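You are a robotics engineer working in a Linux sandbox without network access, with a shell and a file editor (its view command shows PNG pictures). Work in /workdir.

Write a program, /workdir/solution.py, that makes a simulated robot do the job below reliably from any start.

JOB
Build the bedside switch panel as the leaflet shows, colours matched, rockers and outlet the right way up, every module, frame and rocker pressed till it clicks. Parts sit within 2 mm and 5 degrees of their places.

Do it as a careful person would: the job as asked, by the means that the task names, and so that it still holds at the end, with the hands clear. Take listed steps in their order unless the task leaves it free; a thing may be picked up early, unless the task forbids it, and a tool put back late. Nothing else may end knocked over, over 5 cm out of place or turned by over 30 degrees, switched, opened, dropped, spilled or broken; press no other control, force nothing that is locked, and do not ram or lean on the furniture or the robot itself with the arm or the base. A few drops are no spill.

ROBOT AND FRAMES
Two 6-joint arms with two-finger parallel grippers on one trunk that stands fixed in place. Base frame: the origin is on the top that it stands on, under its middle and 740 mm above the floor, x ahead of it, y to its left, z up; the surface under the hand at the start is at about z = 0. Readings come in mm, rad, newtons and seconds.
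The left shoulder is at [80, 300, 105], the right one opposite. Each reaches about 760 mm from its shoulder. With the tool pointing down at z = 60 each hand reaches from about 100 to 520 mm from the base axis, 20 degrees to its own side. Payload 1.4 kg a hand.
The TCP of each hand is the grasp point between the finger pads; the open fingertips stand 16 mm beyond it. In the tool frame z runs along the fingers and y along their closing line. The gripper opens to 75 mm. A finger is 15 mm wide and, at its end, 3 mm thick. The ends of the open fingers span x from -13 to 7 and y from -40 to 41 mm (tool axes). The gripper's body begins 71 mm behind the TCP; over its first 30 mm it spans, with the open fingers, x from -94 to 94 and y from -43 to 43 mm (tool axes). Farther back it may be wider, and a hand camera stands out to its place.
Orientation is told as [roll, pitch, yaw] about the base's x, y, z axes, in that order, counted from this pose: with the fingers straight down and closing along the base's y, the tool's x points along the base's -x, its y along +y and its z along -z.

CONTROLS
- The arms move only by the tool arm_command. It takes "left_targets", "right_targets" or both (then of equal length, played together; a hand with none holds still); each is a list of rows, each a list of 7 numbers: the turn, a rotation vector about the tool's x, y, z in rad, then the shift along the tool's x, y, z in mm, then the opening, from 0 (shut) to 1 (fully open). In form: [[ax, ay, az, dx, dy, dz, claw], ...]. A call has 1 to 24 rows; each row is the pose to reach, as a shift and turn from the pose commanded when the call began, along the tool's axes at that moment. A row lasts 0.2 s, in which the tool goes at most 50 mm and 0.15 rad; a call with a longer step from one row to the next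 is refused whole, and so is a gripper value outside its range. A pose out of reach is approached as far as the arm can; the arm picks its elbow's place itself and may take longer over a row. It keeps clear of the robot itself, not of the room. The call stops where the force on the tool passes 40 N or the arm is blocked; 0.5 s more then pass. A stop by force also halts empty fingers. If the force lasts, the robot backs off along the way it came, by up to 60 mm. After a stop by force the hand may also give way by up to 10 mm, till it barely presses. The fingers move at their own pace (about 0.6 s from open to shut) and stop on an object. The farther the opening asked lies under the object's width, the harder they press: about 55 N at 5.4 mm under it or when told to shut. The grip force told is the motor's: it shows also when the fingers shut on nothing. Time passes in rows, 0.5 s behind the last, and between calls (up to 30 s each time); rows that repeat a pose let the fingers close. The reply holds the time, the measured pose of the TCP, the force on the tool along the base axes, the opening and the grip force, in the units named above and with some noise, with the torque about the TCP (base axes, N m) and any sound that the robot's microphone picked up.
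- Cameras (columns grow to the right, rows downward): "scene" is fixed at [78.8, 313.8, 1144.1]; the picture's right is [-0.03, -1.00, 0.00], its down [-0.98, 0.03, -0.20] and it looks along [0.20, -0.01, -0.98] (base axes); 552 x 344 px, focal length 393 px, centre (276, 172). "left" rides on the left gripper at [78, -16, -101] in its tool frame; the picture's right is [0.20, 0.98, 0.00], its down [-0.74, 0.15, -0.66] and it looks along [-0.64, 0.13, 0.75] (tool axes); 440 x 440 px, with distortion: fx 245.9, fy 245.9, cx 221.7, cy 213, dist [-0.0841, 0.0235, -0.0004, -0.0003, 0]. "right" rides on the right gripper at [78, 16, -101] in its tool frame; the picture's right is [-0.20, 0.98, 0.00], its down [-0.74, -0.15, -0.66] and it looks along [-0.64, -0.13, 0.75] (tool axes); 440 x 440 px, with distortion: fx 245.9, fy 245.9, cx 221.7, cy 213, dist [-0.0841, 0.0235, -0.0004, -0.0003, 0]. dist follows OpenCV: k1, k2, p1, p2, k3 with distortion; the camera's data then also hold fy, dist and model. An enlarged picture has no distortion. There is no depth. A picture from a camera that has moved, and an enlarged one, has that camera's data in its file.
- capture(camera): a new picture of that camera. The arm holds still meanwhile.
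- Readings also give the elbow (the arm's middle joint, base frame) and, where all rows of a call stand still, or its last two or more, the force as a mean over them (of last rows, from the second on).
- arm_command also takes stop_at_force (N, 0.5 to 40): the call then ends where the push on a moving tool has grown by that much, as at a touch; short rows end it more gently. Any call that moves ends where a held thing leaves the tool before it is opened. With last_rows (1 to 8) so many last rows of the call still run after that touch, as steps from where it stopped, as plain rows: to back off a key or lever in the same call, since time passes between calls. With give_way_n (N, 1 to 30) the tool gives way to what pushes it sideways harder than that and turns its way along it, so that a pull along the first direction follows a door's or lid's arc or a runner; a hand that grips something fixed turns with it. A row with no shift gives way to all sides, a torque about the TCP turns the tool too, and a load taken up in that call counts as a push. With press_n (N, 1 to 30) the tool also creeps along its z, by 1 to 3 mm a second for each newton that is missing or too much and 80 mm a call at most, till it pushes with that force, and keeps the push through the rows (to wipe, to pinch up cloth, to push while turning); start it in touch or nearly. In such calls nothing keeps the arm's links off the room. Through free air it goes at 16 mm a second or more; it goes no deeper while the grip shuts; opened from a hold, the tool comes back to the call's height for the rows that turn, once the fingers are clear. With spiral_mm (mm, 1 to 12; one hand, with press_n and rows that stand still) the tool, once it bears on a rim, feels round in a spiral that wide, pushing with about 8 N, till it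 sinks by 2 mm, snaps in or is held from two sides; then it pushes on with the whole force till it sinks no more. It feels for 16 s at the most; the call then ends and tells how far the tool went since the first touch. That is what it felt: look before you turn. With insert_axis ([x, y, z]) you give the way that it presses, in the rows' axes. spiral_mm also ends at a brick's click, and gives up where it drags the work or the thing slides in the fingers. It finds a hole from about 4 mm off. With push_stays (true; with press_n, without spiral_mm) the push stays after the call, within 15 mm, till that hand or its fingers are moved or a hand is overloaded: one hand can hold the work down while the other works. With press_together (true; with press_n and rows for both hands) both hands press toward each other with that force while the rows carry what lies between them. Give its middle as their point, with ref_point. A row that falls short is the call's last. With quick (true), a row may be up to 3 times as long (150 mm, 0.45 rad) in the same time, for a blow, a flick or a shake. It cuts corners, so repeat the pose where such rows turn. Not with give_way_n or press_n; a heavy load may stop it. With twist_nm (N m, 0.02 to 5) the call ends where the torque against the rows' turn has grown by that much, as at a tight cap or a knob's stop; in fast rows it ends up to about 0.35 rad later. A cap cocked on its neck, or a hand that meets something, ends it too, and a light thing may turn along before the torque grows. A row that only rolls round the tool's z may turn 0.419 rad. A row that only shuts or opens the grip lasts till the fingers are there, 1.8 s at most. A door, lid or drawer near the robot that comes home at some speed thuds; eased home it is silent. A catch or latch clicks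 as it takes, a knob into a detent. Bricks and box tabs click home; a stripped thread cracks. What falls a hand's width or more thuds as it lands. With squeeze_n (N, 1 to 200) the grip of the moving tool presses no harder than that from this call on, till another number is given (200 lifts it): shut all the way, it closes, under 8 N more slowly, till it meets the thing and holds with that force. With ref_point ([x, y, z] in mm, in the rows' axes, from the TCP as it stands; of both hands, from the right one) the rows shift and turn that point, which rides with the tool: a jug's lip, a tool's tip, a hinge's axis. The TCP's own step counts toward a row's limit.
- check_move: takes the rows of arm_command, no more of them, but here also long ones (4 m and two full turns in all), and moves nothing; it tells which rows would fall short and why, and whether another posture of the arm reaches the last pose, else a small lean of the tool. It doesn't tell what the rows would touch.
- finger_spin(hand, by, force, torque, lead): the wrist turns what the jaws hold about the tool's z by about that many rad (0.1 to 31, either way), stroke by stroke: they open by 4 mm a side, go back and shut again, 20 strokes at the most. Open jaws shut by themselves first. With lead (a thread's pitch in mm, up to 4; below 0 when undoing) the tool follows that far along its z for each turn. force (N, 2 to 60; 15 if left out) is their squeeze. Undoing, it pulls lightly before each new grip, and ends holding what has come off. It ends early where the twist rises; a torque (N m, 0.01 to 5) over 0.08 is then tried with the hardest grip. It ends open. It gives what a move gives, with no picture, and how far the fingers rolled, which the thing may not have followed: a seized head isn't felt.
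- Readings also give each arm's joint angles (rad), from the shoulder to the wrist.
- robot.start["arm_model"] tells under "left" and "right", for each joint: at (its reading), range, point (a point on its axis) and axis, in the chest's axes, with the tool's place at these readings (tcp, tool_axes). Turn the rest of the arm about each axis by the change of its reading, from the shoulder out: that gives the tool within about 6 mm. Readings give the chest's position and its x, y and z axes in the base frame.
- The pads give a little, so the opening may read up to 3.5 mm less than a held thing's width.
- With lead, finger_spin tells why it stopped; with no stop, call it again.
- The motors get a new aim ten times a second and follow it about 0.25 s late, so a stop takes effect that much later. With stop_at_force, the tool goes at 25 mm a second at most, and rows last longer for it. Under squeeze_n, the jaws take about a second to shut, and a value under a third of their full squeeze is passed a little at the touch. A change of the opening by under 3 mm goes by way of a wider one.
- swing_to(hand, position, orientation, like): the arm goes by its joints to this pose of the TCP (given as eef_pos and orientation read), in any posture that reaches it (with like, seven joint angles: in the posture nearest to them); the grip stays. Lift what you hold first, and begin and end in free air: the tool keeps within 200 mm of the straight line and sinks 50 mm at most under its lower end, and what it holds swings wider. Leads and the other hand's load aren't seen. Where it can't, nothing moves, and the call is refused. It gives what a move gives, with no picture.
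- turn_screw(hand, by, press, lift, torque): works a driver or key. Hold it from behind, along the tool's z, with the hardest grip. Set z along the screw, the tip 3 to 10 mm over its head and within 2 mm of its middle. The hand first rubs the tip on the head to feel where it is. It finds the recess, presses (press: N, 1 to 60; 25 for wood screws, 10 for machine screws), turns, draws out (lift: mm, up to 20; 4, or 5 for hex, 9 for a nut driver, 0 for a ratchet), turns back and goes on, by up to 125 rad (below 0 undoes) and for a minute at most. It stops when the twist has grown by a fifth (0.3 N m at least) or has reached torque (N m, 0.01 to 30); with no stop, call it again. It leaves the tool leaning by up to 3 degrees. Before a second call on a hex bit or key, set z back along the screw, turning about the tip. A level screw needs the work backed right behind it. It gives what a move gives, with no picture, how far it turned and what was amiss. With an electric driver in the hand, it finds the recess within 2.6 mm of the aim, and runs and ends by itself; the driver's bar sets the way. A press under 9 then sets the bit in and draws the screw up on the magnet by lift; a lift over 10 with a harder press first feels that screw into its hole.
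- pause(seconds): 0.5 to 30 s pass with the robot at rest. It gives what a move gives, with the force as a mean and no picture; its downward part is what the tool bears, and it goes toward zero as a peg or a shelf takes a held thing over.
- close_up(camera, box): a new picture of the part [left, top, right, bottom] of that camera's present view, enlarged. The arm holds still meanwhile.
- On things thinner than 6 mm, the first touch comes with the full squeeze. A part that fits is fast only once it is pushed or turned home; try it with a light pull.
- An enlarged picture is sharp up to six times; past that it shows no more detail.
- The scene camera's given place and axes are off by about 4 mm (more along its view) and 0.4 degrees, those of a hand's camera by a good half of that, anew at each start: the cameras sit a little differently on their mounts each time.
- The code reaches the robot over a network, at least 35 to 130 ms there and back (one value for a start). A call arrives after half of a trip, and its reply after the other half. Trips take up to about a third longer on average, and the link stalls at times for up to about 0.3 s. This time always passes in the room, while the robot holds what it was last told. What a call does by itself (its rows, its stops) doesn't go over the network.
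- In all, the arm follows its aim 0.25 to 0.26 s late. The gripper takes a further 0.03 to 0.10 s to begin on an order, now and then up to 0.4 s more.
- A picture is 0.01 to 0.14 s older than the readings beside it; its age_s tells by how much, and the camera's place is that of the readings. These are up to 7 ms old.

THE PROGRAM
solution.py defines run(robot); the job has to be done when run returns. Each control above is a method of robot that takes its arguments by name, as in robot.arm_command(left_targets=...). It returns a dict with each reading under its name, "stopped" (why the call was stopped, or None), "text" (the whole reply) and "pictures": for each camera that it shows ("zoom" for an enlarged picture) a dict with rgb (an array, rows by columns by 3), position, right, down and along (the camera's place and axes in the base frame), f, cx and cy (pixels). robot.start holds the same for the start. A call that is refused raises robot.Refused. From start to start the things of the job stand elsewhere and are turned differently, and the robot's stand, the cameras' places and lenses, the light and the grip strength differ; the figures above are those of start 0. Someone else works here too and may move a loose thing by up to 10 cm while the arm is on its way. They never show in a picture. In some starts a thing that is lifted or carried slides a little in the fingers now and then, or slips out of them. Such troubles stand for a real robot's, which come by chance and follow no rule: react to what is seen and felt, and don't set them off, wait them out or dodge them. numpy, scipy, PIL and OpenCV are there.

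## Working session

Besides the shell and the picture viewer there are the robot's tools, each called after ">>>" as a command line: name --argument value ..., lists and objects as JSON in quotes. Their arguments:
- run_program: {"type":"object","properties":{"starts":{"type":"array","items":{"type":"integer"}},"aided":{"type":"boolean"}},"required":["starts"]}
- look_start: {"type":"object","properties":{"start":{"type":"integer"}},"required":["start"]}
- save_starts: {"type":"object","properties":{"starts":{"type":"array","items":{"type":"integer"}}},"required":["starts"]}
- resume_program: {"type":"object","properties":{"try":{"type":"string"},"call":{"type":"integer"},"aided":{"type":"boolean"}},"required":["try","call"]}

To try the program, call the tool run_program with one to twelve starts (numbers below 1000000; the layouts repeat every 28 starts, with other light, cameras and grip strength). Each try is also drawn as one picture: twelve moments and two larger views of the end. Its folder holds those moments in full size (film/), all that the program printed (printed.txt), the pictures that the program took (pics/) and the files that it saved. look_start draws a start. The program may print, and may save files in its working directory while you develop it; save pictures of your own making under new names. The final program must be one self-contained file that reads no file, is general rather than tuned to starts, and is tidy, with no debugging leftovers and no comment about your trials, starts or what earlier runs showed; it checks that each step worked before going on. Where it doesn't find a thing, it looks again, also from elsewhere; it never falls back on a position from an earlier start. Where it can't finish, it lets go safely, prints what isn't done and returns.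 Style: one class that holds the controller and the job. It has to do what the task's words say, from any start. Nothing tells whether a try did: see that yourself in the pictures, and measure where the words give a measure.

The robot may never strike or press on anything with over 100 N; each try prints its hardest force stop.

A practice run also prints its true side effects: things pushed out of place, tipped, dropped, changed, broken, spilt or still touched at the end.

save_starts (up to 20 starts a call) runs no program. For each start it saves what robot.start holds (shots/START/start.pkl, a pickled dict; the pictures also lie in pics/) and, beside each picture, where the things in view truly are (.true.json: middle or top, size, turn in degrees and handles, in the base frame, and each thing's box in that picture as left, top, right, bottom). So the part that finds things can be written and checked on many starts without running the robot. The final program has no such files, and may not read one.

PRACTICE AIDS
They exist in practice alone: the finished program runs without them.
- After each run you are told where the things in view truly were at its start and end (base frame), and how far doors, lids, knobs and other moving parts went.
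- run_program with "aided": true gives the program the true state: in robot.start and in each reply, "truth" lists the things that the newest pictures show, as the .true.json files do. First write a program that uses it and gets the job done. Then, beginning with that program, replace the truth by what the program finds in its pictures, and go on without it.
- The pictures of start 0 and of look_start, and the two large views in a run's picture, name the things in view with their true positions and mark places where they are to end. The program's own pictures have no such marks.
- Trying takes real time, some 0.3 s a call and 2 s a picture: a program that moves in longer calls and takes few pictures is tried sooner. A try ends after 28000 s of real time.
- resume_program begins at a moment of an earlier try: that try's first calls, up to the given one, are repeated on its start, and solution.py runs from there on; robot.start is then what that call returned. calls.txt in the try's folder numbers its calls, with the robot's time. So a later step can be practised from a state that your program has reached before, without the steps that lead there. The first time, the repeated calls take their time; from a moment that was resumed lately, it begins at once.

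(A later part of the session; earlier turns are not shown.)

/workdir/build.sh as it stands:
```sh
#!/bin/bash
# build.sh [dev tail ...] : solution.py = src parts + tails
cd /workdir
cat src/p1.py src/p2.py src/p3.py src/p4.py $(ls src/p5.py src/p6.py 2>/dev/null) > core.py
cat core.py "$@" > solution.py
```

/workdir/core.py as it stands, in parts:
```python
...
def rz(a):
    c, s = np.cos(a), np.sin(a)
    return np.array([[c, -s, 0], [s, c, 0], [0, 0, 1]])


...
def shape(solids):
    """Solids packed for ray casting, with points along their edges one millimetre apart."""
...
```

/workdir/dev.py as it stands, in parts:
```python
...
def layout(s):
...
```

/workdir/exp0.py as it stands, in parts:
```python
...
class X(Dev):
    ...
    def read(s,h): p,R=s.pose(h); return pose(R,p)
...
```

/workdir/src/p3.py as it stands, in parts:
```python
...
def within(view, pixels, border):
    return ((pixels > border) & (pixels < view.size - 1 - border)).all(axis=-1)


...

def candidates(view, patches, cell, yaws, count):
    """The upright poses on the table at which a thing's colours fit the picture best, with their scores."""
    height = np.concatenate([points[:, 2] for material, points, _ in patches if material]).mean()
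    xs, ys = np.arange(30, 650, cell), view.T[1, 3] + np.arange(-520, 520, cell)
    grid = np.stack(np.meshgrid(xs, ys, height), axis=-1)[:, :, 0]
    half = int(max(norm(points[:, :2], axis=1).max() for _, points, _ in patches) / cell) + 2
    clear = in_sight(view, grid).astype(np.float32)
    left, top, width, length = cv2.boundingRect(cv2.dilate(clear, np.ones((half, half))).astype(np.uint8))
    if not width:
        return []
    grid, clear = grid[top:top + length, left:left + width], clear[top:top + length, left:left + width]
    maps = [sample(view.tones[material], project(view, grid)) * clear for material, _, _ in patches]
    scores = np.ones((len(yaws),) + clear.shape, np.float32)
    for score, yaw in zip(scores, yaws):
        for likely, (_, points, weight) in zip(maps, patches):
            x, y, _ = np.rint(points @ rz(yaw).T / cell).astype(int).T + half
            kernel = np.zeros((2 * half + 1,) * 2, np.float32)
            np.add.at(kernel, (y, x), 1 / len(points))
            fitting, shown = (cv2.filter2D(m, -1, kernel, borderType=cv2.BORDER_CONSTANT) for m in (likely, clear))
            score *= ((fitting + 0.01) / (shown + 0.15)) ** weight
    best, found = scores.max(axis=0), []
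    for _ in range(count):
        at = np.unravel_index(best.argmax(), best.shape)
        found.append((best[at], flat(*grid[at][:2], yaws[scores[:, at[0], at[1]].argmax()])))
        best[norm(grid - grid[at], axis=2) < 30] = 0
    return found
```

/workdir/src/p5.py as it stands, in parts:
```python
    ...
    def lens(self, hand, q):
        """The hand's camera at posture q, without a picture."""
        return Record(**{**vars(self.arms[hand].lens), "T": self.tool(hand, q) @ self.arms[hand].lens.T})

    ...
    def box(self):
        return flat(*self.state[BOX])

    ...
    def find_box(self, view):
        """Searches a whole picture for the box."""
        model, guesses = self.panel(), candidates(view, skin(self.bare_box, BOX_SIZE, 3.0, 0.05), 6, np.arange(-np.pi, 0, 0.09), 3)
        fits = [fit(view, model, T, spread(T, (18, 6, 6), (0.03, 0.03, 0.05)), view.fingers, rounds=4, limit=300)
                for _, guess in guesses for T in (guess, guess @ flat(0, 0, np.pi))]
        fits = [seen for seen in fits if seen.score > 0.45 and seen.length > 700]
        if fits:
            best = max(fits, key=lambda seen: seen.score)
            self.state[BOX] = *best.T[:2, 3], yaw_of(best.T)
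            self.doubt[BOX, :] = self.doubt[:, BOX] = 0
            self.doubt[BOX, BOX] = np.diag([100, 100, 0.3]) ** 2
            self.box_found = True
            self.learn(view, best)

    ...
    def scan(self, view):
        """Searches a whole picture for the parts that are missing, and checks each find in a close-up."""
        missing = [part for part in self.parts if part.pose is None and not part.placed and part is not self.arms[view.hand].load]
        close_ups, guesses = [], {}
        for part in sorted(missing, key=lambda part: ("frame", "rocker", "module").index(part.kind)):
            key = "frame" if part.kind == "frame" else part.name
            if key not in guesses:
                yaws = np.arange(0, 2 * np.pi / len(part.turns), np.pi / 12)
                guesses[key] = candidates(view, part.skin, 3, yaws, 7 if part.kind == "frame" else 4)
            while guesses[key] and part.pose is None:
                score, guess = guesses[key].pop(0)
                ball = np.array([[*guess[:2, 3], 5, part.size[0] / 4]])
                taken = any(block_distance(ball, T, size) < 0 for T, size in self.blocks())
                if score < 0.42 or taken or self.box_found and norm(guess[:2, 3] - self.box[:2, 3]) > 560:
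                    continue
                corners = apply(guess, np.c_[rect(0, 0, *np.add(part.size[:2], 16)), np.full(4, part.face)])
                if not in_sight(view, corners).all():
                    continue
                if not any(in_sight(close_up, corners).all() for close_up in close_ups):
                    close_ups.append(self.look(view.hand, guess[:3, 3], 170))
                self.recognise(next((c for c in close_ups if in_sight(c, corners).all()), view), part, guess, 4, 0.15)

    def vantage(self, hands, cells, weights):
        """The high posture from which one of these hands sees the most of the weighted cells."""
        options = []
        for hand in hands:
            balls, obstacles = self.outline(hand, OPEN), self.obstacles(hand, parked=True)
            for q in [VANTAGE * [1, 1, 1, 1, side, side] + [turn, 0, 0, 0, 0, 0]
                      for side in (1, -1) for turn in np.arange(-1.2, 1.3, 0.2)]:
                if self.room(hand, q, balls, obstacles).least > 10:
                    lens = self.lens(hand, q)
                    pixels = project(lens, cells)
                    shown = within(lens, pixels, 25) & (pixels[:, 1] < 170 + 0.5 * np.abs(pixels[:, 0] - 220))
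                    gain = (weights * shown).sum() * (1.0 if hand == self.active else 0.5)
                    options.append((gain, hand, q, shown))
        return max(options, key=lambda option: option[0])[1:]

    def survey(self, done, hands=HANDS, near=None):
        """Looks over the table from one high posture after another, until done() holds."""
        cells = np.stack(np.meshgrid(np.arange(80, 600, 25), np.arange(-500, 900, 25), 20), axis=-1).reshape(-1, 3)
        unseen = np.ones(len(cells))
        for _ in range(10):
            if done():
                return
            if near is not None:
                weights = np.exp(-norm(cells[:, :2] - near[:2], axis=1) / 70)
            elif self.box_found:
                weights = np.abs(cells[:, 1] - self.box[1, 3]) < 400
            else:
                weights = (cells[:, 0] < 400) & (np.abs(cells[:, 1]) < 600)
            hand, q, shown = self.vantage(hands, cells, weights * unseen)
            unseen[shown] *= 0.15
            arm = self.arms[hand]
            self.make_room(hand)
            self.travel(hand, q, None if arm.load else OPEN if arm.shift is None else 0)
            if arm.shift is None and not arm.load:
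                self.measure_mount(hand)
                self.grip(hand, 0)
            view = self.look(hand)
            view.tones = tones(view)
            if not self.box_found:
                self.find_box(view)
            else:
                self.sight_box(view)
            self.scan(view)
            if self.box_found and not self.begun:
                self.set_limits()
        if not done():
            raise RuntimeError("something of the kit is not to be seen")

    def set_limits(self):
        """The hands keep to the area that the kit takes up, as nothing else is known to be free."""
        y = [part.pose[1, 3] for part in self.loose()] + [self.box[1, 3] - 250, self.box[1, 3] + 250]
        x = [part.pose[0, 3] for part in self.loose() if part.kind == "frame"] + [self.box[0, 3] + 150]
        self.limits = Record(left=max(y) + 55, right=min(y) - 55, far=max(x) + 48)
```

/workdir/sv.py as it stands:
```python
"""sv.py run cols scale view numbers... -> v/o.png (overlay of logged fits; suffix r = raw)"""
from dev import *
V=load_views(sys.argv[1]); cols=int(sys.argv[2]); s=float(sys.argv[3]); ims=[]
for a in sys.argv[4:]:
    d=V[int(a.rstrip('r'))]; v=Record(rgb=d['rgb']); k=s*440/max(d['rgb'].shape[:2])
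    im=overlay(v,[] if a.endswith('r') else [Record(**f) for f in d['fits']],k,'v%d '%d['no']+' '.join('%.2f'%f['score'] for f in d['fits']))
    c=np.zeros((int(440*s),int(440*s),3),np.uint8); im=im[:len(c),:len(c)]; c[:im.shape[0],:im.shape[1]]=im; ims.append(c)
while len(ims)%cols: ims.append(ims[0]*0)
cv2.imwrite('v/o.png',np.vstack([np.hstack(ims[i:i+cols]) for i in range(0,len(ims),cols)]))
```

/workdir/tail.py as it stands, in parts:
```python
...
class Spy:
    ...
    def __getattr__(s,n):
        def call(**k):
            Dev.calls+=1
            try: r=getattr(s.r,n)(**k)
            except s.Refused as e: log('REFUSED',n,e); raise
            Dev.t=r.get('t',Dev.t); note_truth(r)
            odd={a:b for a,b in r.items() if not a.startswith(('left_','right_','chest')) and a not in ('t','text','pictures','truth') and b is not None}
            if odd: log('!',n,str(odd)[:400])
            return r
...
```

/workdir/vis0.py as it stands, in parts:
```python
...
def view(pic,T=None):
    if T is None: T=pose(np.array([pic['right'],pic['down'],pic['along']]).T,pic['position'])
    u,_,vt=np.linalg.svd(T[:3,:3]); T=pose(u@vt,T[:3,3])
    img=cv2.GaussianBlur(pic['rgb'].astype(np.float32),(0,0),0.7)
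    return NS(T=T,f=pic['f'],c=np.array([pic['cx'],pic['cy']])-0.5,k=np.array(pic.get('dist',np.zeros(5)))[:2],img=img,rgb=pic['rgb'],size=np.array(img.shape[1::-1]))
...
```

```bash
cd /workdir && grep -v "likeness\|fit v" runs/017_start28/dev.txt | cut -c1-170 | head -90
```

```text
   0     0 survey .
   0     0   resync left
   2     6   ! arm_command {"left joints allow a turn about the tool's z of": [4.189, -0.175]}
   2     6   travelled left [-0.   -0.21  0.01 -0.25 -0.86  1.83] [327. 146. 340.]
   3     6   ! close_up {'1.61 times; it has an f, cx and cy of its own': ''}
   3     6   look v0 left f 397
   3     6   mount [-1.71  1.13  1.63]
   4     8   ! arm_command {"left joints allow a turn about the tool's z of": [4.189, -0.175]}
   4     8   grip 0 -> 0.0
   5     8   ! capture {'taken': ''}
   5     8   look v1 left f 246
   6     8   ! close_up {'2.93 times; it has an f, cx and cy of its own': ''}
   6     8   look v2 left f 720
   6     8   recognise frame 1 None
   7     8   ! close_up {'2.48 times; it has an f, cx and cy of its own': ''}
   7     8   look v3 left f 610
   7     8   recognise red rocker (239 31 0 77deg) err 21.0 8.2 -2.4deg foot 0 tilt 0
   7     8   recognise green rocker None
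   7     8   recognise green rocker None
   7     8   recognise green rocker None
   7     8   recognise blue rocker (302 -15 0 -51deg) err 18.4 3.0 -3.7deg foot 0 tilt 0
   7     8   recognise yellow rocker None
   8     8   ! close_up {'2.67 times; it has an f, cx and cy of its own': ''}
   8     8   look v4 left f 657
   8     8   recognise grey rocker (458 -26 0 37deg) err 23.6 -7.0 -2.7deg foot 0 tilt 0
   8     8   recognise grey module None
   8     8   recognise grey module None
   8     8   recognise grey module None
   8     8   recognise outlet None
   9    23   ! arm_command {"left joints allow a turn about the tool's z of": [2.269, -2.269]}
   9    23   travelled left [ 0.   -0.45  0.45 -0.3   0.    0.  ] [239. 299. 162.]
   9    23   resync right
  11    28   ! arm_command {"right joints allow a turn about the tool's z of": [0.175, -4.189]}
  11    28   travelled right [ 0.6  -0.21  0.01 -0.25  0.86 -1.83] [193. -23. 342.]
  12    28   ! close_up {'1.63 times; it has an f, cx and cy of its own': ''}
  12    28   look v5 right f 400
  12    28   mount [-0.4  -0.29 -3.03]
  13    30   ! arm_command {"right joints allow a turn about the tool's z of": [0.175, -4.189]}
  13    30   grip 0 -> 0.0
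  14    30   ! capture {'taken': ''}
  14    30   look v6 right f 246
  14    30   box (235 303 0 -83deg) err -15.3 -18.1 0.8deg foot 0 tilt 0 errs [ 0.  -0.2 -0.1 -2.6  0.7  2.   0.1  0.4]
  15    30   ! close_up {'3.25 times; it has an f, cx and cy of its own': ''}
  15    30   look v7 right f 798
  15    30   recognise frame 1 (389 356 0 85deg) err -26.2 -29.4 0.2deg foot 0 tilt 0
  16    30   ! close_up {'2.93 times; it has an f, cx and cy of its own': ''}
  16    30   look v8 right f 722
  16    30   recognise frame 2 (392 230 0 84deg) err -24.0 -23.9 0.9deg foot 0 tilt 0
  16    30   recognise grey module None
  16    30   recognise grey module None
  16    30   recognise outlet None
  16    30   recognise outlet None
  17    39   ! arm_command {"right joints allow a turn about the tool's z of": [0.175, -4.189]}
  17    39   travelled right [ 0.6  -0.21  0.01 -0.25  0.86 -1.83] [195. -20. 349.]
  18    39   ! capture {'taken': ''}
  18    39   look v9 right f 246
  18    39   box (240 304 0 -83deg) err -10.2 -16.6 0.8deg foot 0 tilt 0 errs [ 0.  -0.3 -0.2 -2.9  0.4  2.1  0.1  0.4]
  19    39   ! close_up {'3.47 times; it has an f, cx and cy of its own': ''}
  19    39   look v10 right f 853
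  19    39   recognise grey module None
  19    39   recognise grey module None
  19    39   recognise outlet None
  20    39   ! close_up {'2.74 times; it has an f, cx and cy of its own': ''}
  20    39   look v11 right f 674
  20    39   recognise outlet None
  21    47   ! arm_command {"right joints allow a turn about the tool's z of": [0.175, -4.189]}
  21    47   travelled right [-0.   -0.21  0.01 -0.25  0.86 -1.83] [ 330. -144.  347.]
  22    47   ! capture {'taken': ''}
  22    47   look v12 right f 246
  23    47   ! close_up {'2.89 times; it has an f, cx and cy of its own': ''}
  23    47   look v13 right f 711
  23    47   recognise frame 3 (440 144 0 -4deg) err -6.2 11.3 -0.9deg foot 0 tilt 0
  24    47   ! close_up {'2.63 times; it has an f, cx and cy of its own': ''}
  24    47   look v14 right f 648
  24    47   recognise green rocker (223 81 0 -99deg) err -8.6 14.4 -0.9deg foot 0 tilt 0
  24    47   recognise yellow rocker (341 68 0 -116deg) err -5.6 11.0 -1.6deg foot 0 tilt 0
  24    47   recognise grey module None
  25    55   ! arm_command {"right joints allow a turn about the tool's z of": [0.175, -4.189]}
  25    55   travelled right [ 0.8  -0.21  0.01 -0.25  0.86 -1.83] [137.   0. 350.]
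  26    55   ! capture {'taken': ''}
  26    55   look v15 right f 246
  26    55   box (248 307 0 -83deg) err -2.1 -13.5 1.0deg foot 0 tilt 0 errs [ 0.2  0.1 -0.3 -4.   0.2  2.   0.1  0.4]
  27    55   ! close_up {'3.56 times; it has an f, cx and cy of its own': ''}
  27    55   look v16 right f 876
  27    55   recognise frame 4 None
  27    55   recognise grey module None
  27    55   recognise grey module None
  27    55   recognise outlet None
  28    63   ! arm_command {"right joints allow a turn about the tool's z of": [0.175, -4.189]}
  28    63   travelled right [-0.2  -0.21  0.01 -0.25  0.86 -1.83] [ 359. -202.  347.]
```

```bash
cd /workdir && export OMP_NUM_THREADS=1 && sed -n 1,75p runs/017_start28/dev.txt | grep -v '!' | cut -c1-150; python3 sv.py 017 3 1.3 1 2 3 6 7 15
```

```text
   0     0 survey .
   0     0   resync left
   2     6   travelled left [-0.   -0.21  0.01 -0.25 -0.86  1.83] [327. 146. 340.]
   3     6   look v0 left f 397
   3     6   fit v0 n264 score 0.68 len 110 step [0.5 0.3 2.6] [ 0.   0.  -0.1]
   3     6   mount [-1.71  1.13  1.63]
   4     8   grip 0 -> 0.0
   5     8   look v1 left f 246
   5     8   fit v1 n9888 score 0.17 len 2814 step [-11.7  12.7   2.7] [-0.1 -1.2 -3. ]
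   5     8   fit v1 n9888 score 0.21 len 2548 step [-11.3   1.2   1. ] [ 0.8 -1.5 -3.2]
   5     8   fit v1 n9888 score 0.19 len 3186 step [ -0.5 -16.    2.4] [ 1.1 -0.8 -3.1]
   5     8   fit v1 n9888 score 0.21 len 3295 step [ 0.1 -6.7 -0.7] [ 1.4 -1.  -3.2]
   5     8   fit v1 n9888 score 0.18 len 3595 step [-0.4  1.7  3.1] [-1.3 -0.4 -2.8]
   5     8   fit v1 n9888 score 0.18 len 3517 step [ 0.2 -0.5  0.4] [-0.7 -0.8 -2.9]
   6     8   look v2 left f 720
   6     8   fit v2 n1568 score 0.16 len 727 step [  2.9  23.5 -29.1] [ 3.6 -2.5 -3.1]
   6     8   likeness frame 1 -0.03
   6     8   recognise frame 1 None
   7     8   look v3 left f 610
   7     8   fit v3 n354 score 0.54 len 276 step [-1.4  1.1 -1.8] [0.6 0.6 1.6]
   7     8   likeness red rocker 0.81
   7     8   likeness red rocker 0.05
   7     8   likeness red rocker -0.81
   7     8   likeness red rocker -0.05
   7     8   likeness red rocker 0.81
   7     8   recognise red rocker (239 31 0 77deg) err 21.0 8.2 -2.4deg foot 0 tilt 0
   7     8   fit v2 n354 score 0.23 len 284 step [ 6.7  6.5 -9. ] [ 1.9 -4.  11.9]
   7     8   likeness green rocker -0.04
   7     8   likeness green rocker -0.53
   7     8   likeness green rocker 0.05
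   7     8   likeness green rocker 0.53
   7     8   fit v2 n354 score 0.10 len 284 step [-3.3  1.2 -1.9] [-0.7 -0.5  0.3]
   7     8   recognise green rocker None
   7     8   fit v2 n354 score 0.22 len 284 step [-10.7  -9.9  -4.8] [ 0.1 -0.  -4.2]
   7     8   likeness green rocker 0.26
   7     8   likeness green rocker 0.30
   7     8   likeness green rocker -0.26
   7     8   likeness green rocker -0.30
   7     8   fit v2 n354 score 0.24 len 284 step [-2.2 -0.7 -0.2] [ 0.3 -0.2 -1. ]
   7     8   recognise green rocker None
   7     8   fit v2 n354 score 0.14 len 284 step [-5.7  3.1 -1.8] [0.3 0.2 8.1]
   7     8   likeness green rocker 0.38
   7     8   likeness green rocker 0.65
   7     8   likeness green rocker -0.38
   7     8   likeness green rocker -0.65
   7     8   fit v2 n354 score 0.06 len 284 step [ 0.9  1.  -0.7] [ 0.1 -0.1  0. ]
   7     8   recognise green rocker None
   7     8   fit v3 n354 score 0.56 len 284 step [ -0.5  -4.5 -11.9] [ 0.3 -1.1 -5.7]
   7     8   likeness blue rocker 0.84
   7     8   likeness blue rocker 0.09
   7     8   likeness blue rocker -0.84
   7     8   likeness blue rocker -0.09
   7     8   likeness blue rocker 0.84
   7     8   recognise blue rocker (302 -15 0 -51deg) err 18.4 3.0 -3.7deg foot 0 tilt 0
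   7     8   fit v2 n354 score 0.19 len 256 step [-5.6  2.5 -4.1] [  0.3  -2.4 -21.4]
   7     8   likeness yellow rocker 0.39
   7     8   likeness yellow rocker 0.19
   7     8   likeness yellow rocker -0.39
   7     8   likeness yellow rocker -0.19
   7     8   recognise yellow rocker None
   8     8   look v4 left f 657
   8     8   fit v4 n492 score 0.57 len 349 step [-3.2  8.4 15.4] [ 0.2 -1.9  7.3]
   8     8   likeness grey rocker 0.94
   8     8   likeness grey rocker -0.04
   8     8   likeness grey rocker -0.94
   8     8   likeness grey rocker 0.04
   8     8   likeness grey rocker 0.94
   8     8   recognise grey rocker (458 -26 0 37deg) err 23.6 -7.0 -2.7deg foot 0 tilt 0
```

View /workdir/v/o.png

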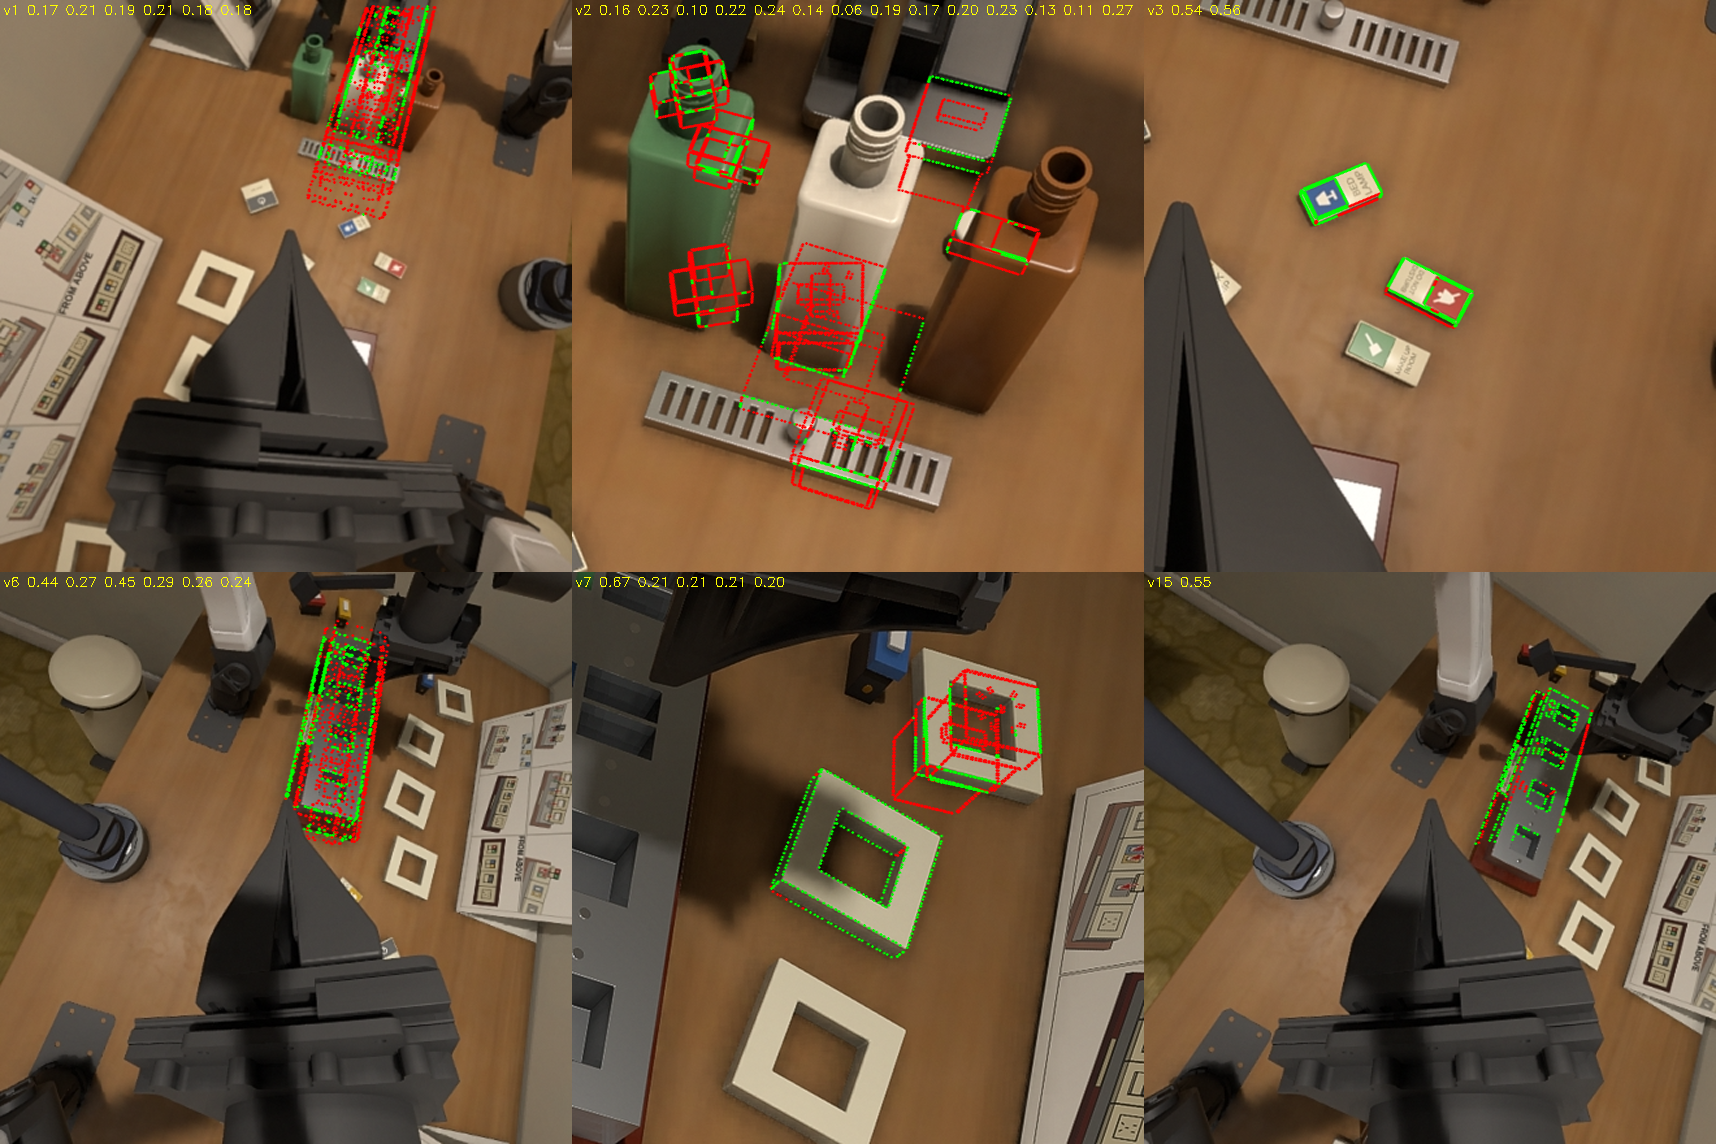

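```bash
cd /workdir && export OMP_NUM_THREADS=1 && cat > /tmp/a.py <<'EOF'
from dev import *
for s in range(28):
    st=pickle.load(open(f'shots/{s}/start.pkl','rb')); p=st['pictures']['scene']; L=layout(s)
    o=np.array(p['position']); a=np.array(p['along']); hit=o-a*o[2]/a[2]
    print(s,o.round(),hit[:2].round(),L['box'][:2,3],p['rgb'].shape[:2],round(p['f']),np.round(st['left_eef_pos']),np.round(st['right_eef_pos']),np.round(st['chest position']))
EOF
PYTHONPATH=. python3 /tmp/a.py
```

```text
Traceback (most recent call last):
  File "/tmp/a.py", line 1, in <module>
    from dev import *
  File "/workdir/dev.py", line 3, in <module>
    from core import *
  File "/workdir/core.py", line 8, in <module>
    import cv2
ModuleNotFoundError: No module named 'cv2'
```

```bash
cd /workdir && echo $PYTHONPATH; export OMP_NUM_THREADS=1; cp /tmp/a.py a.py; python3 a.py
```

```text
0 [  79.  314. 1144.] [315. 306.] [250. 321.] (344, 552) 393 [398. 297. 106.] [ 400. -298.  127.] [ -0.  -0. 105.]
1 [-103.  393. 1482.] [342. 278.] [264. 301.] (344, 552) 473 [188. 628. 113.] [ 398. -297.  120.] [ -0.   0. 105.]
2 [-95.  44. 641.] [358. 352.] [314. 313.] (344, 552) 273 [397. 297. 118.] [ 397. -297.  125.] [ -0.  -0. 105.]
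3 [-393. -460.  529.] [508. 299.] [252. 421.] (344, 552) 464 [396. 297. 112.] [ 398. -297.  119.] [  0.   0. 105.]
4 [-287. -562.  345.] [633. 438.] [287. 304.] (344, 552) 470 [397. 297. 114.] [ 398. -297.  121.] [  0.  -0. 105.]
5 [-177.  325. 1423.] [350. 228.] [278. 326.] (344, 552) 473 [397. 296. 114.] [ 398. -297.  121.] [ -0.   0. 105.]
6 [  29. -114. 1012.] [316. 124.] [223. 105.] (344, 552) 392 [397. 297. 113.] [ 398. -298.  120.] [ -0.  -0. 105.]
7 [  38.  316. 1158.] [337. 304.] [278. 320.] (344, 552) 405 [396. 297. 121.] [ 400. -297.  127.] [  0.  -0. 105.]
8 [  50. -116. 1048.] [329.  83.] [286.  13.] (344, 552) 462 [398. 297. 113.] [ 398. -297.  121.] [  0.   0. 105.]
9 [-144.  202. 1448.] [345. 233.] [282. 317.] (344, 552) 473 [394. 297. 113.] [ 399. -297.  119.] [ -0.  -0. 105.]
10 [ 104.  193. 1044.] [331. 186.] [269. 117.] (344, 552) 404 [396. 297. 128.] [ 399. -297.  128.] [  0.  -0. 105.]
11 [  81.  208. 1149.] [260. 192.] [294. 302.] (344, 552) 402 [397. 296. 105.] [ 398. -297.  119.] [  0.   0. 105.]
12 [ -36. -367.  912.] [353. 228.] [297. 110.] (344, 552) 393 [398. 297. 105.] [ 399. -297.  126.] [ -0.  -0. 105.]
13 [ -498. -1526.  1434.] [347. 233.] [285. 119.] (344, 552) 473 [398. 297. 105.] [ 398. -297.  120.] [ -0.   0. 105.]
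14 [ -279. -1076.  1231.] [367. 116.] [301.  61.] (344, 552) 473 [399. 297. 111.] [ 398. -297.  118.] [  0.   0. 105.]
15 [ -689. -1172.   591.] [657. 635.] [275. 314.] (344, 552) 473 [399. 297. 118.] [ 398. -297.  120.] [  0.  -0. 105.]
16 [-102.   39.  630.] [224. 259.] [284. 303.] (344, 552) 208 [397. 296. 114.] [ 399. -297.  120.] [ -0.  -0. 105.]
17 [  24.  -62. 1028.] [318.  56.] [247.  -8.] (344, 552) 432 [398. 297. 114.] [ 398. -297.  121.] [  0.   0. 105.]
18 [-101.  425. 1436.] [279. 309.] [279. 302.] (344, 552) 473 [397. 297. 111.] [ 399. -297.  119.] [  0.   0. 105.]
19 [ -261. -1002.   663.] [453. 195.] [297.  16.] (344, 552) 473 [395. 297. 115.] [ 397. -297.  121.] [ -0.  -0. 105.]
20 [ -45. -339.  888.] [258. 151.] [270.  93.] (344, 552) 369 [397. 297. 120.] [ 398. -297.  126.] [  0.  -0. 105.]
21 [ -49.  591. 1426.] [360. 292.] [259. 312.] (344, 552) 473 [397. 297. 114.] [ 397. -297.  122.] [ -0.   0. 105.]
22 [  23.  -91. 1012.] [430.  39.] [290.  10.] (344, 552) 395 [397. 297. 113.] [ 398. -297.  120.] [  0.  -0. 105.]
23 [-132.  471. 1404.] [319. 292.] [296. 325.] (344, 552) 473 [398. 297. 102.] [ 399. -297.  120.] [ -0.  -0. 105.]
24 [ 100.  498. 1101.] [434. 352.] [312. 299.] (344, 552) 314 [398. 297. 117.] [ 398. -297.  124.] [  0.   0. 105.]
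25 [-130.  512. 1449.] [339. 314.] [254. 320.] (344, 552) 473 [398. 297. 118.] [ 397. -297.  122.] [ -0.   0. 105.]
26 [ 46. 343. 997.] [317. 157.] [275. 103.] (344, 552) 345 [398. 297. 114.] [ 398. -297.  121.] [ -0.  -0. 105.]
27 [  97.   34. 1044.] [340.  15.] [306.  -7.] (344, 552) 473 [397. 297. 113.] [ 398. -297.  121.] [  0.  -0. 105.]
```

```bash
cd /workdir && python3 - <<'EOF'
import re
s=open('src/p5.py').read()
s=s.replace("""                    shown = within(lens, pixels, 25) & (pixels[:, 1] < 170 + 0.5 * np.abs(pixels[:, 0] - 220))
                    gain = (weights * shown).sum() * (1.0 if hand == self.active else 0.5)""",
"""                    shown = within(lens, pixels, 25) & (pixels[:, 1] < 170 + 0.5 * np.abs(pixels[:, 0] - 220))
                    shown &= norm(cells[:, :2] - lens.T[:2, 3], axis=1) < 360
                    gain = (weights * shown).sum() * (1.0 if hand == self.active else 0.6)""")
s=s.replace("""            self.scan(view)
            if self.box_found and not self.begun:
                self.set_limits()""","""            if self.box_found:
                self.scan(view)
            if self.box_found and not self.begun:
                self.set_limits()""")
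s=s.replace("""candidates(view, part.skin, 3, yaws, 7 if part.kind == "frame" else 4)""","""candidates(view, part.skin, 3, yaws, 7 if part.kind == "frame" else 4, self.box[1, 3], 440)""")
s=s.replace("""if score < 0.42 or taken or self.box_found and norm(guess[:2, 3] - self.box[:2, 3]) > 560:""","""if score < 0.42 or taken:""")
s=s.replace("np.arange(-np.pi, 0, 0.09), 3)","np.arange(-np.pi, 0, 0.09), 3, view.T[1, 3], 520)")
s=s.replace("weights = (cells[:, 0] < 400) & (np.abs(cells[:, 1]) < 600)","weights = (np.abs(cells[:, 0] - 270) < 100) & (np.abs(cells[:, 1] - 200) < 400)")
open('src/p5.py','w').write(s)
s=open('src/p3.py').read()
s=s.replace("def candidates(view, patches, cell, yaws, count):","def candidates(view, patches, cell, yaws, count, y, reach):")
s=s.replace("view.T[1, 3] + np.arange(-520, 520, cell)","y + np.arange(-reach, reach, cell)")
s=s.replace("x, y, _ = np.rint(points @ rz(yaw).T / cell).astype(int).T + half","row, column = np.rint(points @ rz(yaw).T / cell).astype(int).T[[1, 0]] + half").replace("np.add.at(kernel, (y, x),","np.add.at(kernel, (row, column),")
open('src/p3.py','w').write(s)
s=open('tail.py').read()
s=s.replace("""if not a.startswith(('left_','right_','chest')) and a not in ('t','text','pictures','truth')""","""if not a.startswith(('left_','right_','chest')) and 'joints allow' not in a and 'of its own' not in a and a not in ('t','text','pictures','truth','taken')""")
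open('tail.py','w').write(s)
EOF
cat > lg.sh <<'EOF'
#!/bin/bash
# lg.sh run [from] [count] [exclude regex]
d=$(ls -d runs/$1* | tail -1); grep -Ev "${4:-likeness}" $d/dev.txt | tail -n +${2:-1} | head -${3:-100} | cut -c1-${W:-170}
EOF
chmod +x lg.sh; ./build.sh tail.py && python3 -c "import solution"
```

```text
(no output)
```

>>> run_program --starts '[28]' --aided true

```text
start 28: the program ran to its end; ended at 138 s after 55 calls; force stops 0; side effects: none; picture: runs/018_start28/film.png
truly, at the start (base frame, mm): switch box middle [250.0, 321.0, 26.0], turned -84.0 degrees; red switch module middle [127.0, 571.0, 18.0], turned 118.0 degrees; do-not-disturb rocker middle [218.0, 23.0, 5.0], turned 79.0 degrees; green switch module middle [395.0, 684.0, 18.0], turned -112.0 degrees; make-up-room rocker middle [232.0, 67.0, 5.0], turned -98.0 degrees; blue switch module middle [393.0, 522.0, 18.0], turned -175.0 degrees; bed lamp rocker middle [284.0, -18.0, 5.0], turned -47.0 degrees; yellow switch module middle [189.0, 586.0, 18.0], turned 16.0 degrees; desk lamp rocker middle [347.0, 57.0, 5.0], turned -114.0 degrees; grey switch module middle [330.0, 564.0, 18.0], turned -94.0 degrees; master rocker middle [434.0, -19.0, 5.0], turned 40.0 degrees; outlet module middle [283.0, 646.0, 18.0], turned 104.0 degrees; cover frame middle [474.0, 519.0, 6.0], turned 102.0 degrees; cover frame middle [415.0, 385.0, 6.0], turned -95.0 degrees; cover frame middle [416.0, 254.0, 6.0], turned -97.0 degrees; cover frame middle [446.0, 133.0, 6.0], turned -93.0 degrees
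truly, at the end (base frame, mm): switch box middle [250.0, 321.0, 26.0], turned -84.0 degrees; red switch module middle [127.0, 571.0, 18.0], turned 118.0 degrees; do-not-disturb rocker middle [218.0, 23.0, 5.0], turned 79.0 degrees; green switch module middle [395.0, 684.0, 18.0], turned -112.0 degrees; make-up-room rocker middle [232.0, 67.0, 5.0], turned -98.0 degrees; blue switch module middle [393.0, 522.0, 18.0], turned -175.0 degrees; bed lamp rocker middle [284.0, -18.0, 5.0], turned -47.0 degrees; yellow switch module middle [189.0, 586.0, 18.0], turned 16.0 degrees; desk lamp rocker middle [347.0, 57.0, 5.0], turned -114.0 degrees; grey switch module middle [330.0, 564.0, 18.0], turned -94.0 degrees; master rocker middle [434.0, -19.0, 5.0], turned 40.0 degrees; outlet module middle [283.0, 646.0, 18.0], turned 104.0 degrees; cover frame middle [474.0, 519.0, 6.0], turned 102.0 degrees; cover frame middle [415.0, 385.0, 6.0], turned -95.0 degrees; cover frame middle [416.0, 254.0, 6.0], turned -97.0 degrees; cover frame middle [446.0, 133.0, 6.0], turned -93.0 degrees
something of the kit is not to be seen
Not done: red module, green module, blue module, yellow module, grey module, outlet, frame 1, frame 2, frame 3, frame 4, red rocker, green rocker, blue rocker, yellow rocker, grey rocker
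```

```bash
cd /workdir && ./lg.sh 018 1 130 "likeness|fit v|None|look v.* f [3-9]|grip"
```

```text
   0     0 survey .
   0     0   resync left
   2     6   travelled left [-0.   -0.21  0.01 -0.25 -0.86  1.83] [328. 146. 341.]
   3     6   mount [-1.7   1.23  1.59]
   5     8   look v1 left f 246
   7    19   travelled left [-0.4  -0.21  0.01 -0.25  0.86 -1.83] [365. 339. 341.]
   8    19   look v2 left f 246
   9    25   travelled left [ 0.   -0.45  0.45 -0.3   0.    0.  ] [237. 301. 161.]
   9    25   resync right
  11    30   travelled right [ 0.4  -0.21  0.01 -0.25  0.86 -1.83] [246. -56. 339.]
  12    30   mount [ 0.02 -0.39 -3.52]
  14    32   look v4 right f 246
  14    32   box (242 304 0 -84deg) err -7.6 -17.1 0.0deg foot 0 tilt 0 errs [ 0.  -0.6 -0.7 -1.8 -0.8  1.6  0.2  0.4]
  15    32   recognise frame 1 (428 110 0 -4deg) err -17.7 -22.7 -0.7deg foot 0 tilt 0
  16    32   recognise frame 2 (400 354 0 84deg) err -14.6 -30.9 -1.1deg foot 0 tilt 0
  17    32   recognise frame 3 (401 228 0 82deg) err -14.9 -26.3 -0.5deg foot 0 tilt 0
  17    32   recognise frame 4 (455 476 0 12deg) err -19.3 -42.7 -0.1deg foot 0 tilt 0
  18    32   recognise blue module (381 486 0 3deg) err -12.0 -36.3 -1.6deg foot 0 tilt 0
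  20    52   travelled right [ 0.   -0.45  0.45 -0.3   0.    0.  ] [ 247. -303.  167.]
  22    58   travelled left [ 1.2  -0.21  0.01 -0.25 -0.86  1.83] [300. 492. 342.]
  23    58   look v9 left f 246
  23    58   box (245 305 0 -84deg) err -4.7 -16.4 -0.3deg foot 0 tilt 0 errs [ 0.2 -0.1  0.1  1.5  0.2  1.8  0.1  0.4]
  26    58   recognise green module (390 713 0 67deg) err -5.0 28.5 -1.4deg foot 0 tilt 0
  28    76   travelled left [ 0.2  -0.21  0.01 -0.25  0.86 -1.83] [285. 504. 339.]
  29    76   look v13 left f 246
  30    76   recognise yellow rocker (194 594 0 -164deg) err -152.7 537.0 -50.1deg foot 0 tilt 0
  31    76   recognise red module (131 578 0 118deg) err 4.4 7.4 0.3deg foot 0 tilt 0
  31    76   recognise outlet (290 656 0 104deg) err 6.6 10.2 -0.3deg foot 0 tilt 0
  33    91   travelled left [ 0.4  -0.21  0.01 -0.25 -0.86  1.83] [363. 263. 339.]
  34    91   look v16 left f 246
  35    91   recognise red rocker (222 40 0 78deg) err 4.2 17.0 -1.0deg foot 0 tilt 0
  35    91   recognise green rocker (235 82 0 -98deg) err 2.6 15.4 0.1deg foot 0 tilt 0
  35    91   recognise blue rocker (286 -2 0 -48deg) err 1.9 16.5 -0.7deg foot 0 tilt 0
  36    91   recognise grey rocker (436 -8 0 39deg) err 1.6 11.1 -1.5deg foot 0 tilt 0
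  40   107   travelled left [-0.8  -0.21  0.01 -0.25  0.86 -1.83] [353. 222. 338.]
  41   107   look v21 left f 246
  41   107   box (246 304 0 -85deg) err -3.9 -17.1 -0.6deg foot 0 tilt 0 errs [ 0.7  0.7  0.9  1.1 -1.2  0.9  0.1  0.4]
  44   112   travelled left [-0.   -0.21  0.01 -0.25  0.86 -1.83] [327. 453. 330.]
  45   112   look v24 left f 246
  46   112   recognise grey module (330 561 0 86deg) err 0.3 -2.8 -0.1deg foot 0 tilt 0
  47   118   travelled left [ 0.   -0.45  0.45 -0.3   0.    0.  ] [230. 298. 156.]
  49   125   travelled right [ 0.8  -0.21  0.01 -0.25  0.86 -1.83] [137.  -2. 348.]
  50   125   look v26 right f 246
  50   125   box (250 308 0 -83deg) err -0.0 -12.6 1.4deg foot 0 tilt 0 errs [ 1.  -0.2 -0.5 -4.2 -0.8  1.8  0.1  0.4]
  51   129   travelled right [-0.   -0.21  0.01 -0.25  0.86 -1.83] [ 333. -143.  348.]
  52   129   look v27 right f 246
  52   129   box (251 313 0 -82deg) err 0.9 -7.6 2.3deg foot 0 tilt 0 errs [ 0.9  0.7 -0.8 -4.1 -0.7  3.9  0.1  0.4]
  53   129   raised RuntimeError('something of the kit is not to be seen')
  53   129 finish
  55   138   travelled right [ 0.   -0.45  0.45 -0.3   0.    0.  ] [ 259. -302.  166.]
  55   138 real time 188
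```

```bash
cd /workdir && export OMP_NUM_THREADS=1; ./lg.sh 018 1 300 "xxx" | grep -E "n9888|box|yellow" | cut -c1-120; python3 sv.py 018 3 1.3 2 9 13 16 21 24
```

```text
   5     8   fit v1 n9888 score 0.16 len 2517 step [-0.3 -5.9  4.5] [-1.4 -2.2 -4. ]
   5     8   fit v1 n9888 score 0.15 len 2665 step [-1.  -2.7 -1.7] [ 0.8 -1.6 -4.1]
   5     8   fit v1 n9888 score 0.19 len 3167 step [ -0.5 -16.5   3.2] [ 1.1 -1.  -2.9]
   5     8   fit v1 n9888 score 0.20 len 3230 step [-0.1 -9.1 -0.3] [ 0.2 -1.  -3. ]
   5     8   fit v1 n9888 score 0.17 len 3700 step [-0.6 18.5 -3.8] [ 1.2 -0.5 -2.7]
   5     8   fit v1 n9888 score 0.17 len 3560 step [-0.2 -6.3  0.8] [-1.  -1.  -2.9]
   8    19   fit v2 n9888 score 0.71 len 514 step [ 3.  -5.2  3.9] [ 1.7 -0.6  2.1]
   8    19   fit v2 n9888 score 0.72 len 506 step [ 2.8 -4.6  2.6] [ 1.5 -0.8  2. ]
   8    19   fit v2 n9888 score 0.71 len 514 step [  3.  -34.8   2.9] [ 1.8 -0.7  2.1]
   8    19   fit v2 n9888 score 0.72 len 506 step [  2.9 -34.3   1.8] [ 1.5 -0.8  2.1]
   8    19   fit v2 n9888 score 0.35 len 734 step [  2.1 -41.7   0.9] [ 2.1 -0.5 -2.5]
   8    19   fit v2 n9888 score 0.30 len 705 step [  1.7 -31.2   4.4] [-0.2 -0.9 -2.1]
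  14    32   fit v4 n9888 score 0.54 len 3906 step [-4.2 14.1 -7.6] [-0.4  4.8  2.5]
  14    32   fit v4 n9888 score 0.47 len 3873 step [-3.8 14.4 -8.8] [-0.5  4.3  2.6]
  14    32   fit v4 n9888 score 0.55 len 3906 step [  1.8 -15.3  -8.2] [-0.5  4.8 -2.6]
  14    32   fit v4 n9888 score 0.47 len 3881 step [  1.9 -14.4  -9.2] [-0.3  4.6 -2.5]
  14    32   fit v4 n9888 score 0.54 len 3906 step [-4.1 43.6 -7.1] [-0.5  4.8  2.5]
  14    32   fit v4 n9888 score 0.46 len 3873 step [-3.8 43.8 -8.3] [-0.6  4.3  2.6]
  14    32   box (242 304 0 -84deg) err -7.6 -17.1 0.0deg foot 0 tilt 0 errs [ 0.  -0.6 -0.7 -1.8 -0.8  1.6  0.2  0.4]
  23    58   fit v9 n9888 score 0.47 len 405 step [ 4.3 20.  -8.2] [ 2.6 -0.7 -1.7]
  23    58   box (245 305 0 -84deg) err -4.7 -16.4 -0.3deg foot 0 tilt 0 errs [ 0.2 -0.1  0.1  1.5  0.2  1.8  0.1  0.4]
  29    76   fit v13 n9888 score 0.00 len 0 step [0. 0. 0.] [0. 0. 0.]
  30    76   likeness yellow rocker 0.57
  30    76   likeness yellow rocker 0.24
  30    76   likeness yellow rocker -0.57
  30    76   likeness yellow rocker -0.24
  30    76   likeness yellow rocker 0.57
  30    76   recognise yellow rocker (194 594 0 -164deg) err -152.7 537.0 -50.1deg foot 0 tilt 0
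  34    91   fit v16 n9888 score 0.15 len 539 step [10.2 -2.1  0. ] [ 0.1 -1.2  0.4]
  36    91   likeness yellow module 0.02
  36    91   likeness yellow module -0.26
  36    91   recognise yellow module None
  41   107   fit v21 n9888 score 0.63 len 271 step [8.7 1.1 9.6] [-0.5 -2.4  0.4]
  41   107   box (246 304 0 -85deg) err -3.9 -17.1 -0.6deg foot 0 tilt 0 errs [ 0.7  0.7  0.9  1.1 -1.2  0.9  0.1  0.4]
  45   112   fit v24 n9888 score 0.00 len 0 step [0. 0. 0.] [0. 0. 0.]
  50   125   fit v26 n9888 score 0.59 len 3055 step [  8.1 -18.  -14.5] [-2.   1.5  0.1]
  50   125   box (250 308 0 -83deg) err -0.0 -12.6 1.4deg foot 0 tilt 0 errs [ 1.  -0.2 -0.5 -4.2 -0.8  1.8  0.1  0.4]
  52   129   fit v27 n9888 score 0.64 len 2517 step [ 0.9 16.2 16.2] [ 1.4  1.3 -0.4]
  52   129   box (251 313 0 -82deg) err 0.9 -7.6 2.3deg foot 0 tilt 0 errs [ 0.9  0.7 -0.8 -4.1 -0.7  3.9  0.1  0.4]
  53   129   likeness yellow module 0.46
  53   129   likeness yellow module 0.22
  53   129   recognise yellow module None
```

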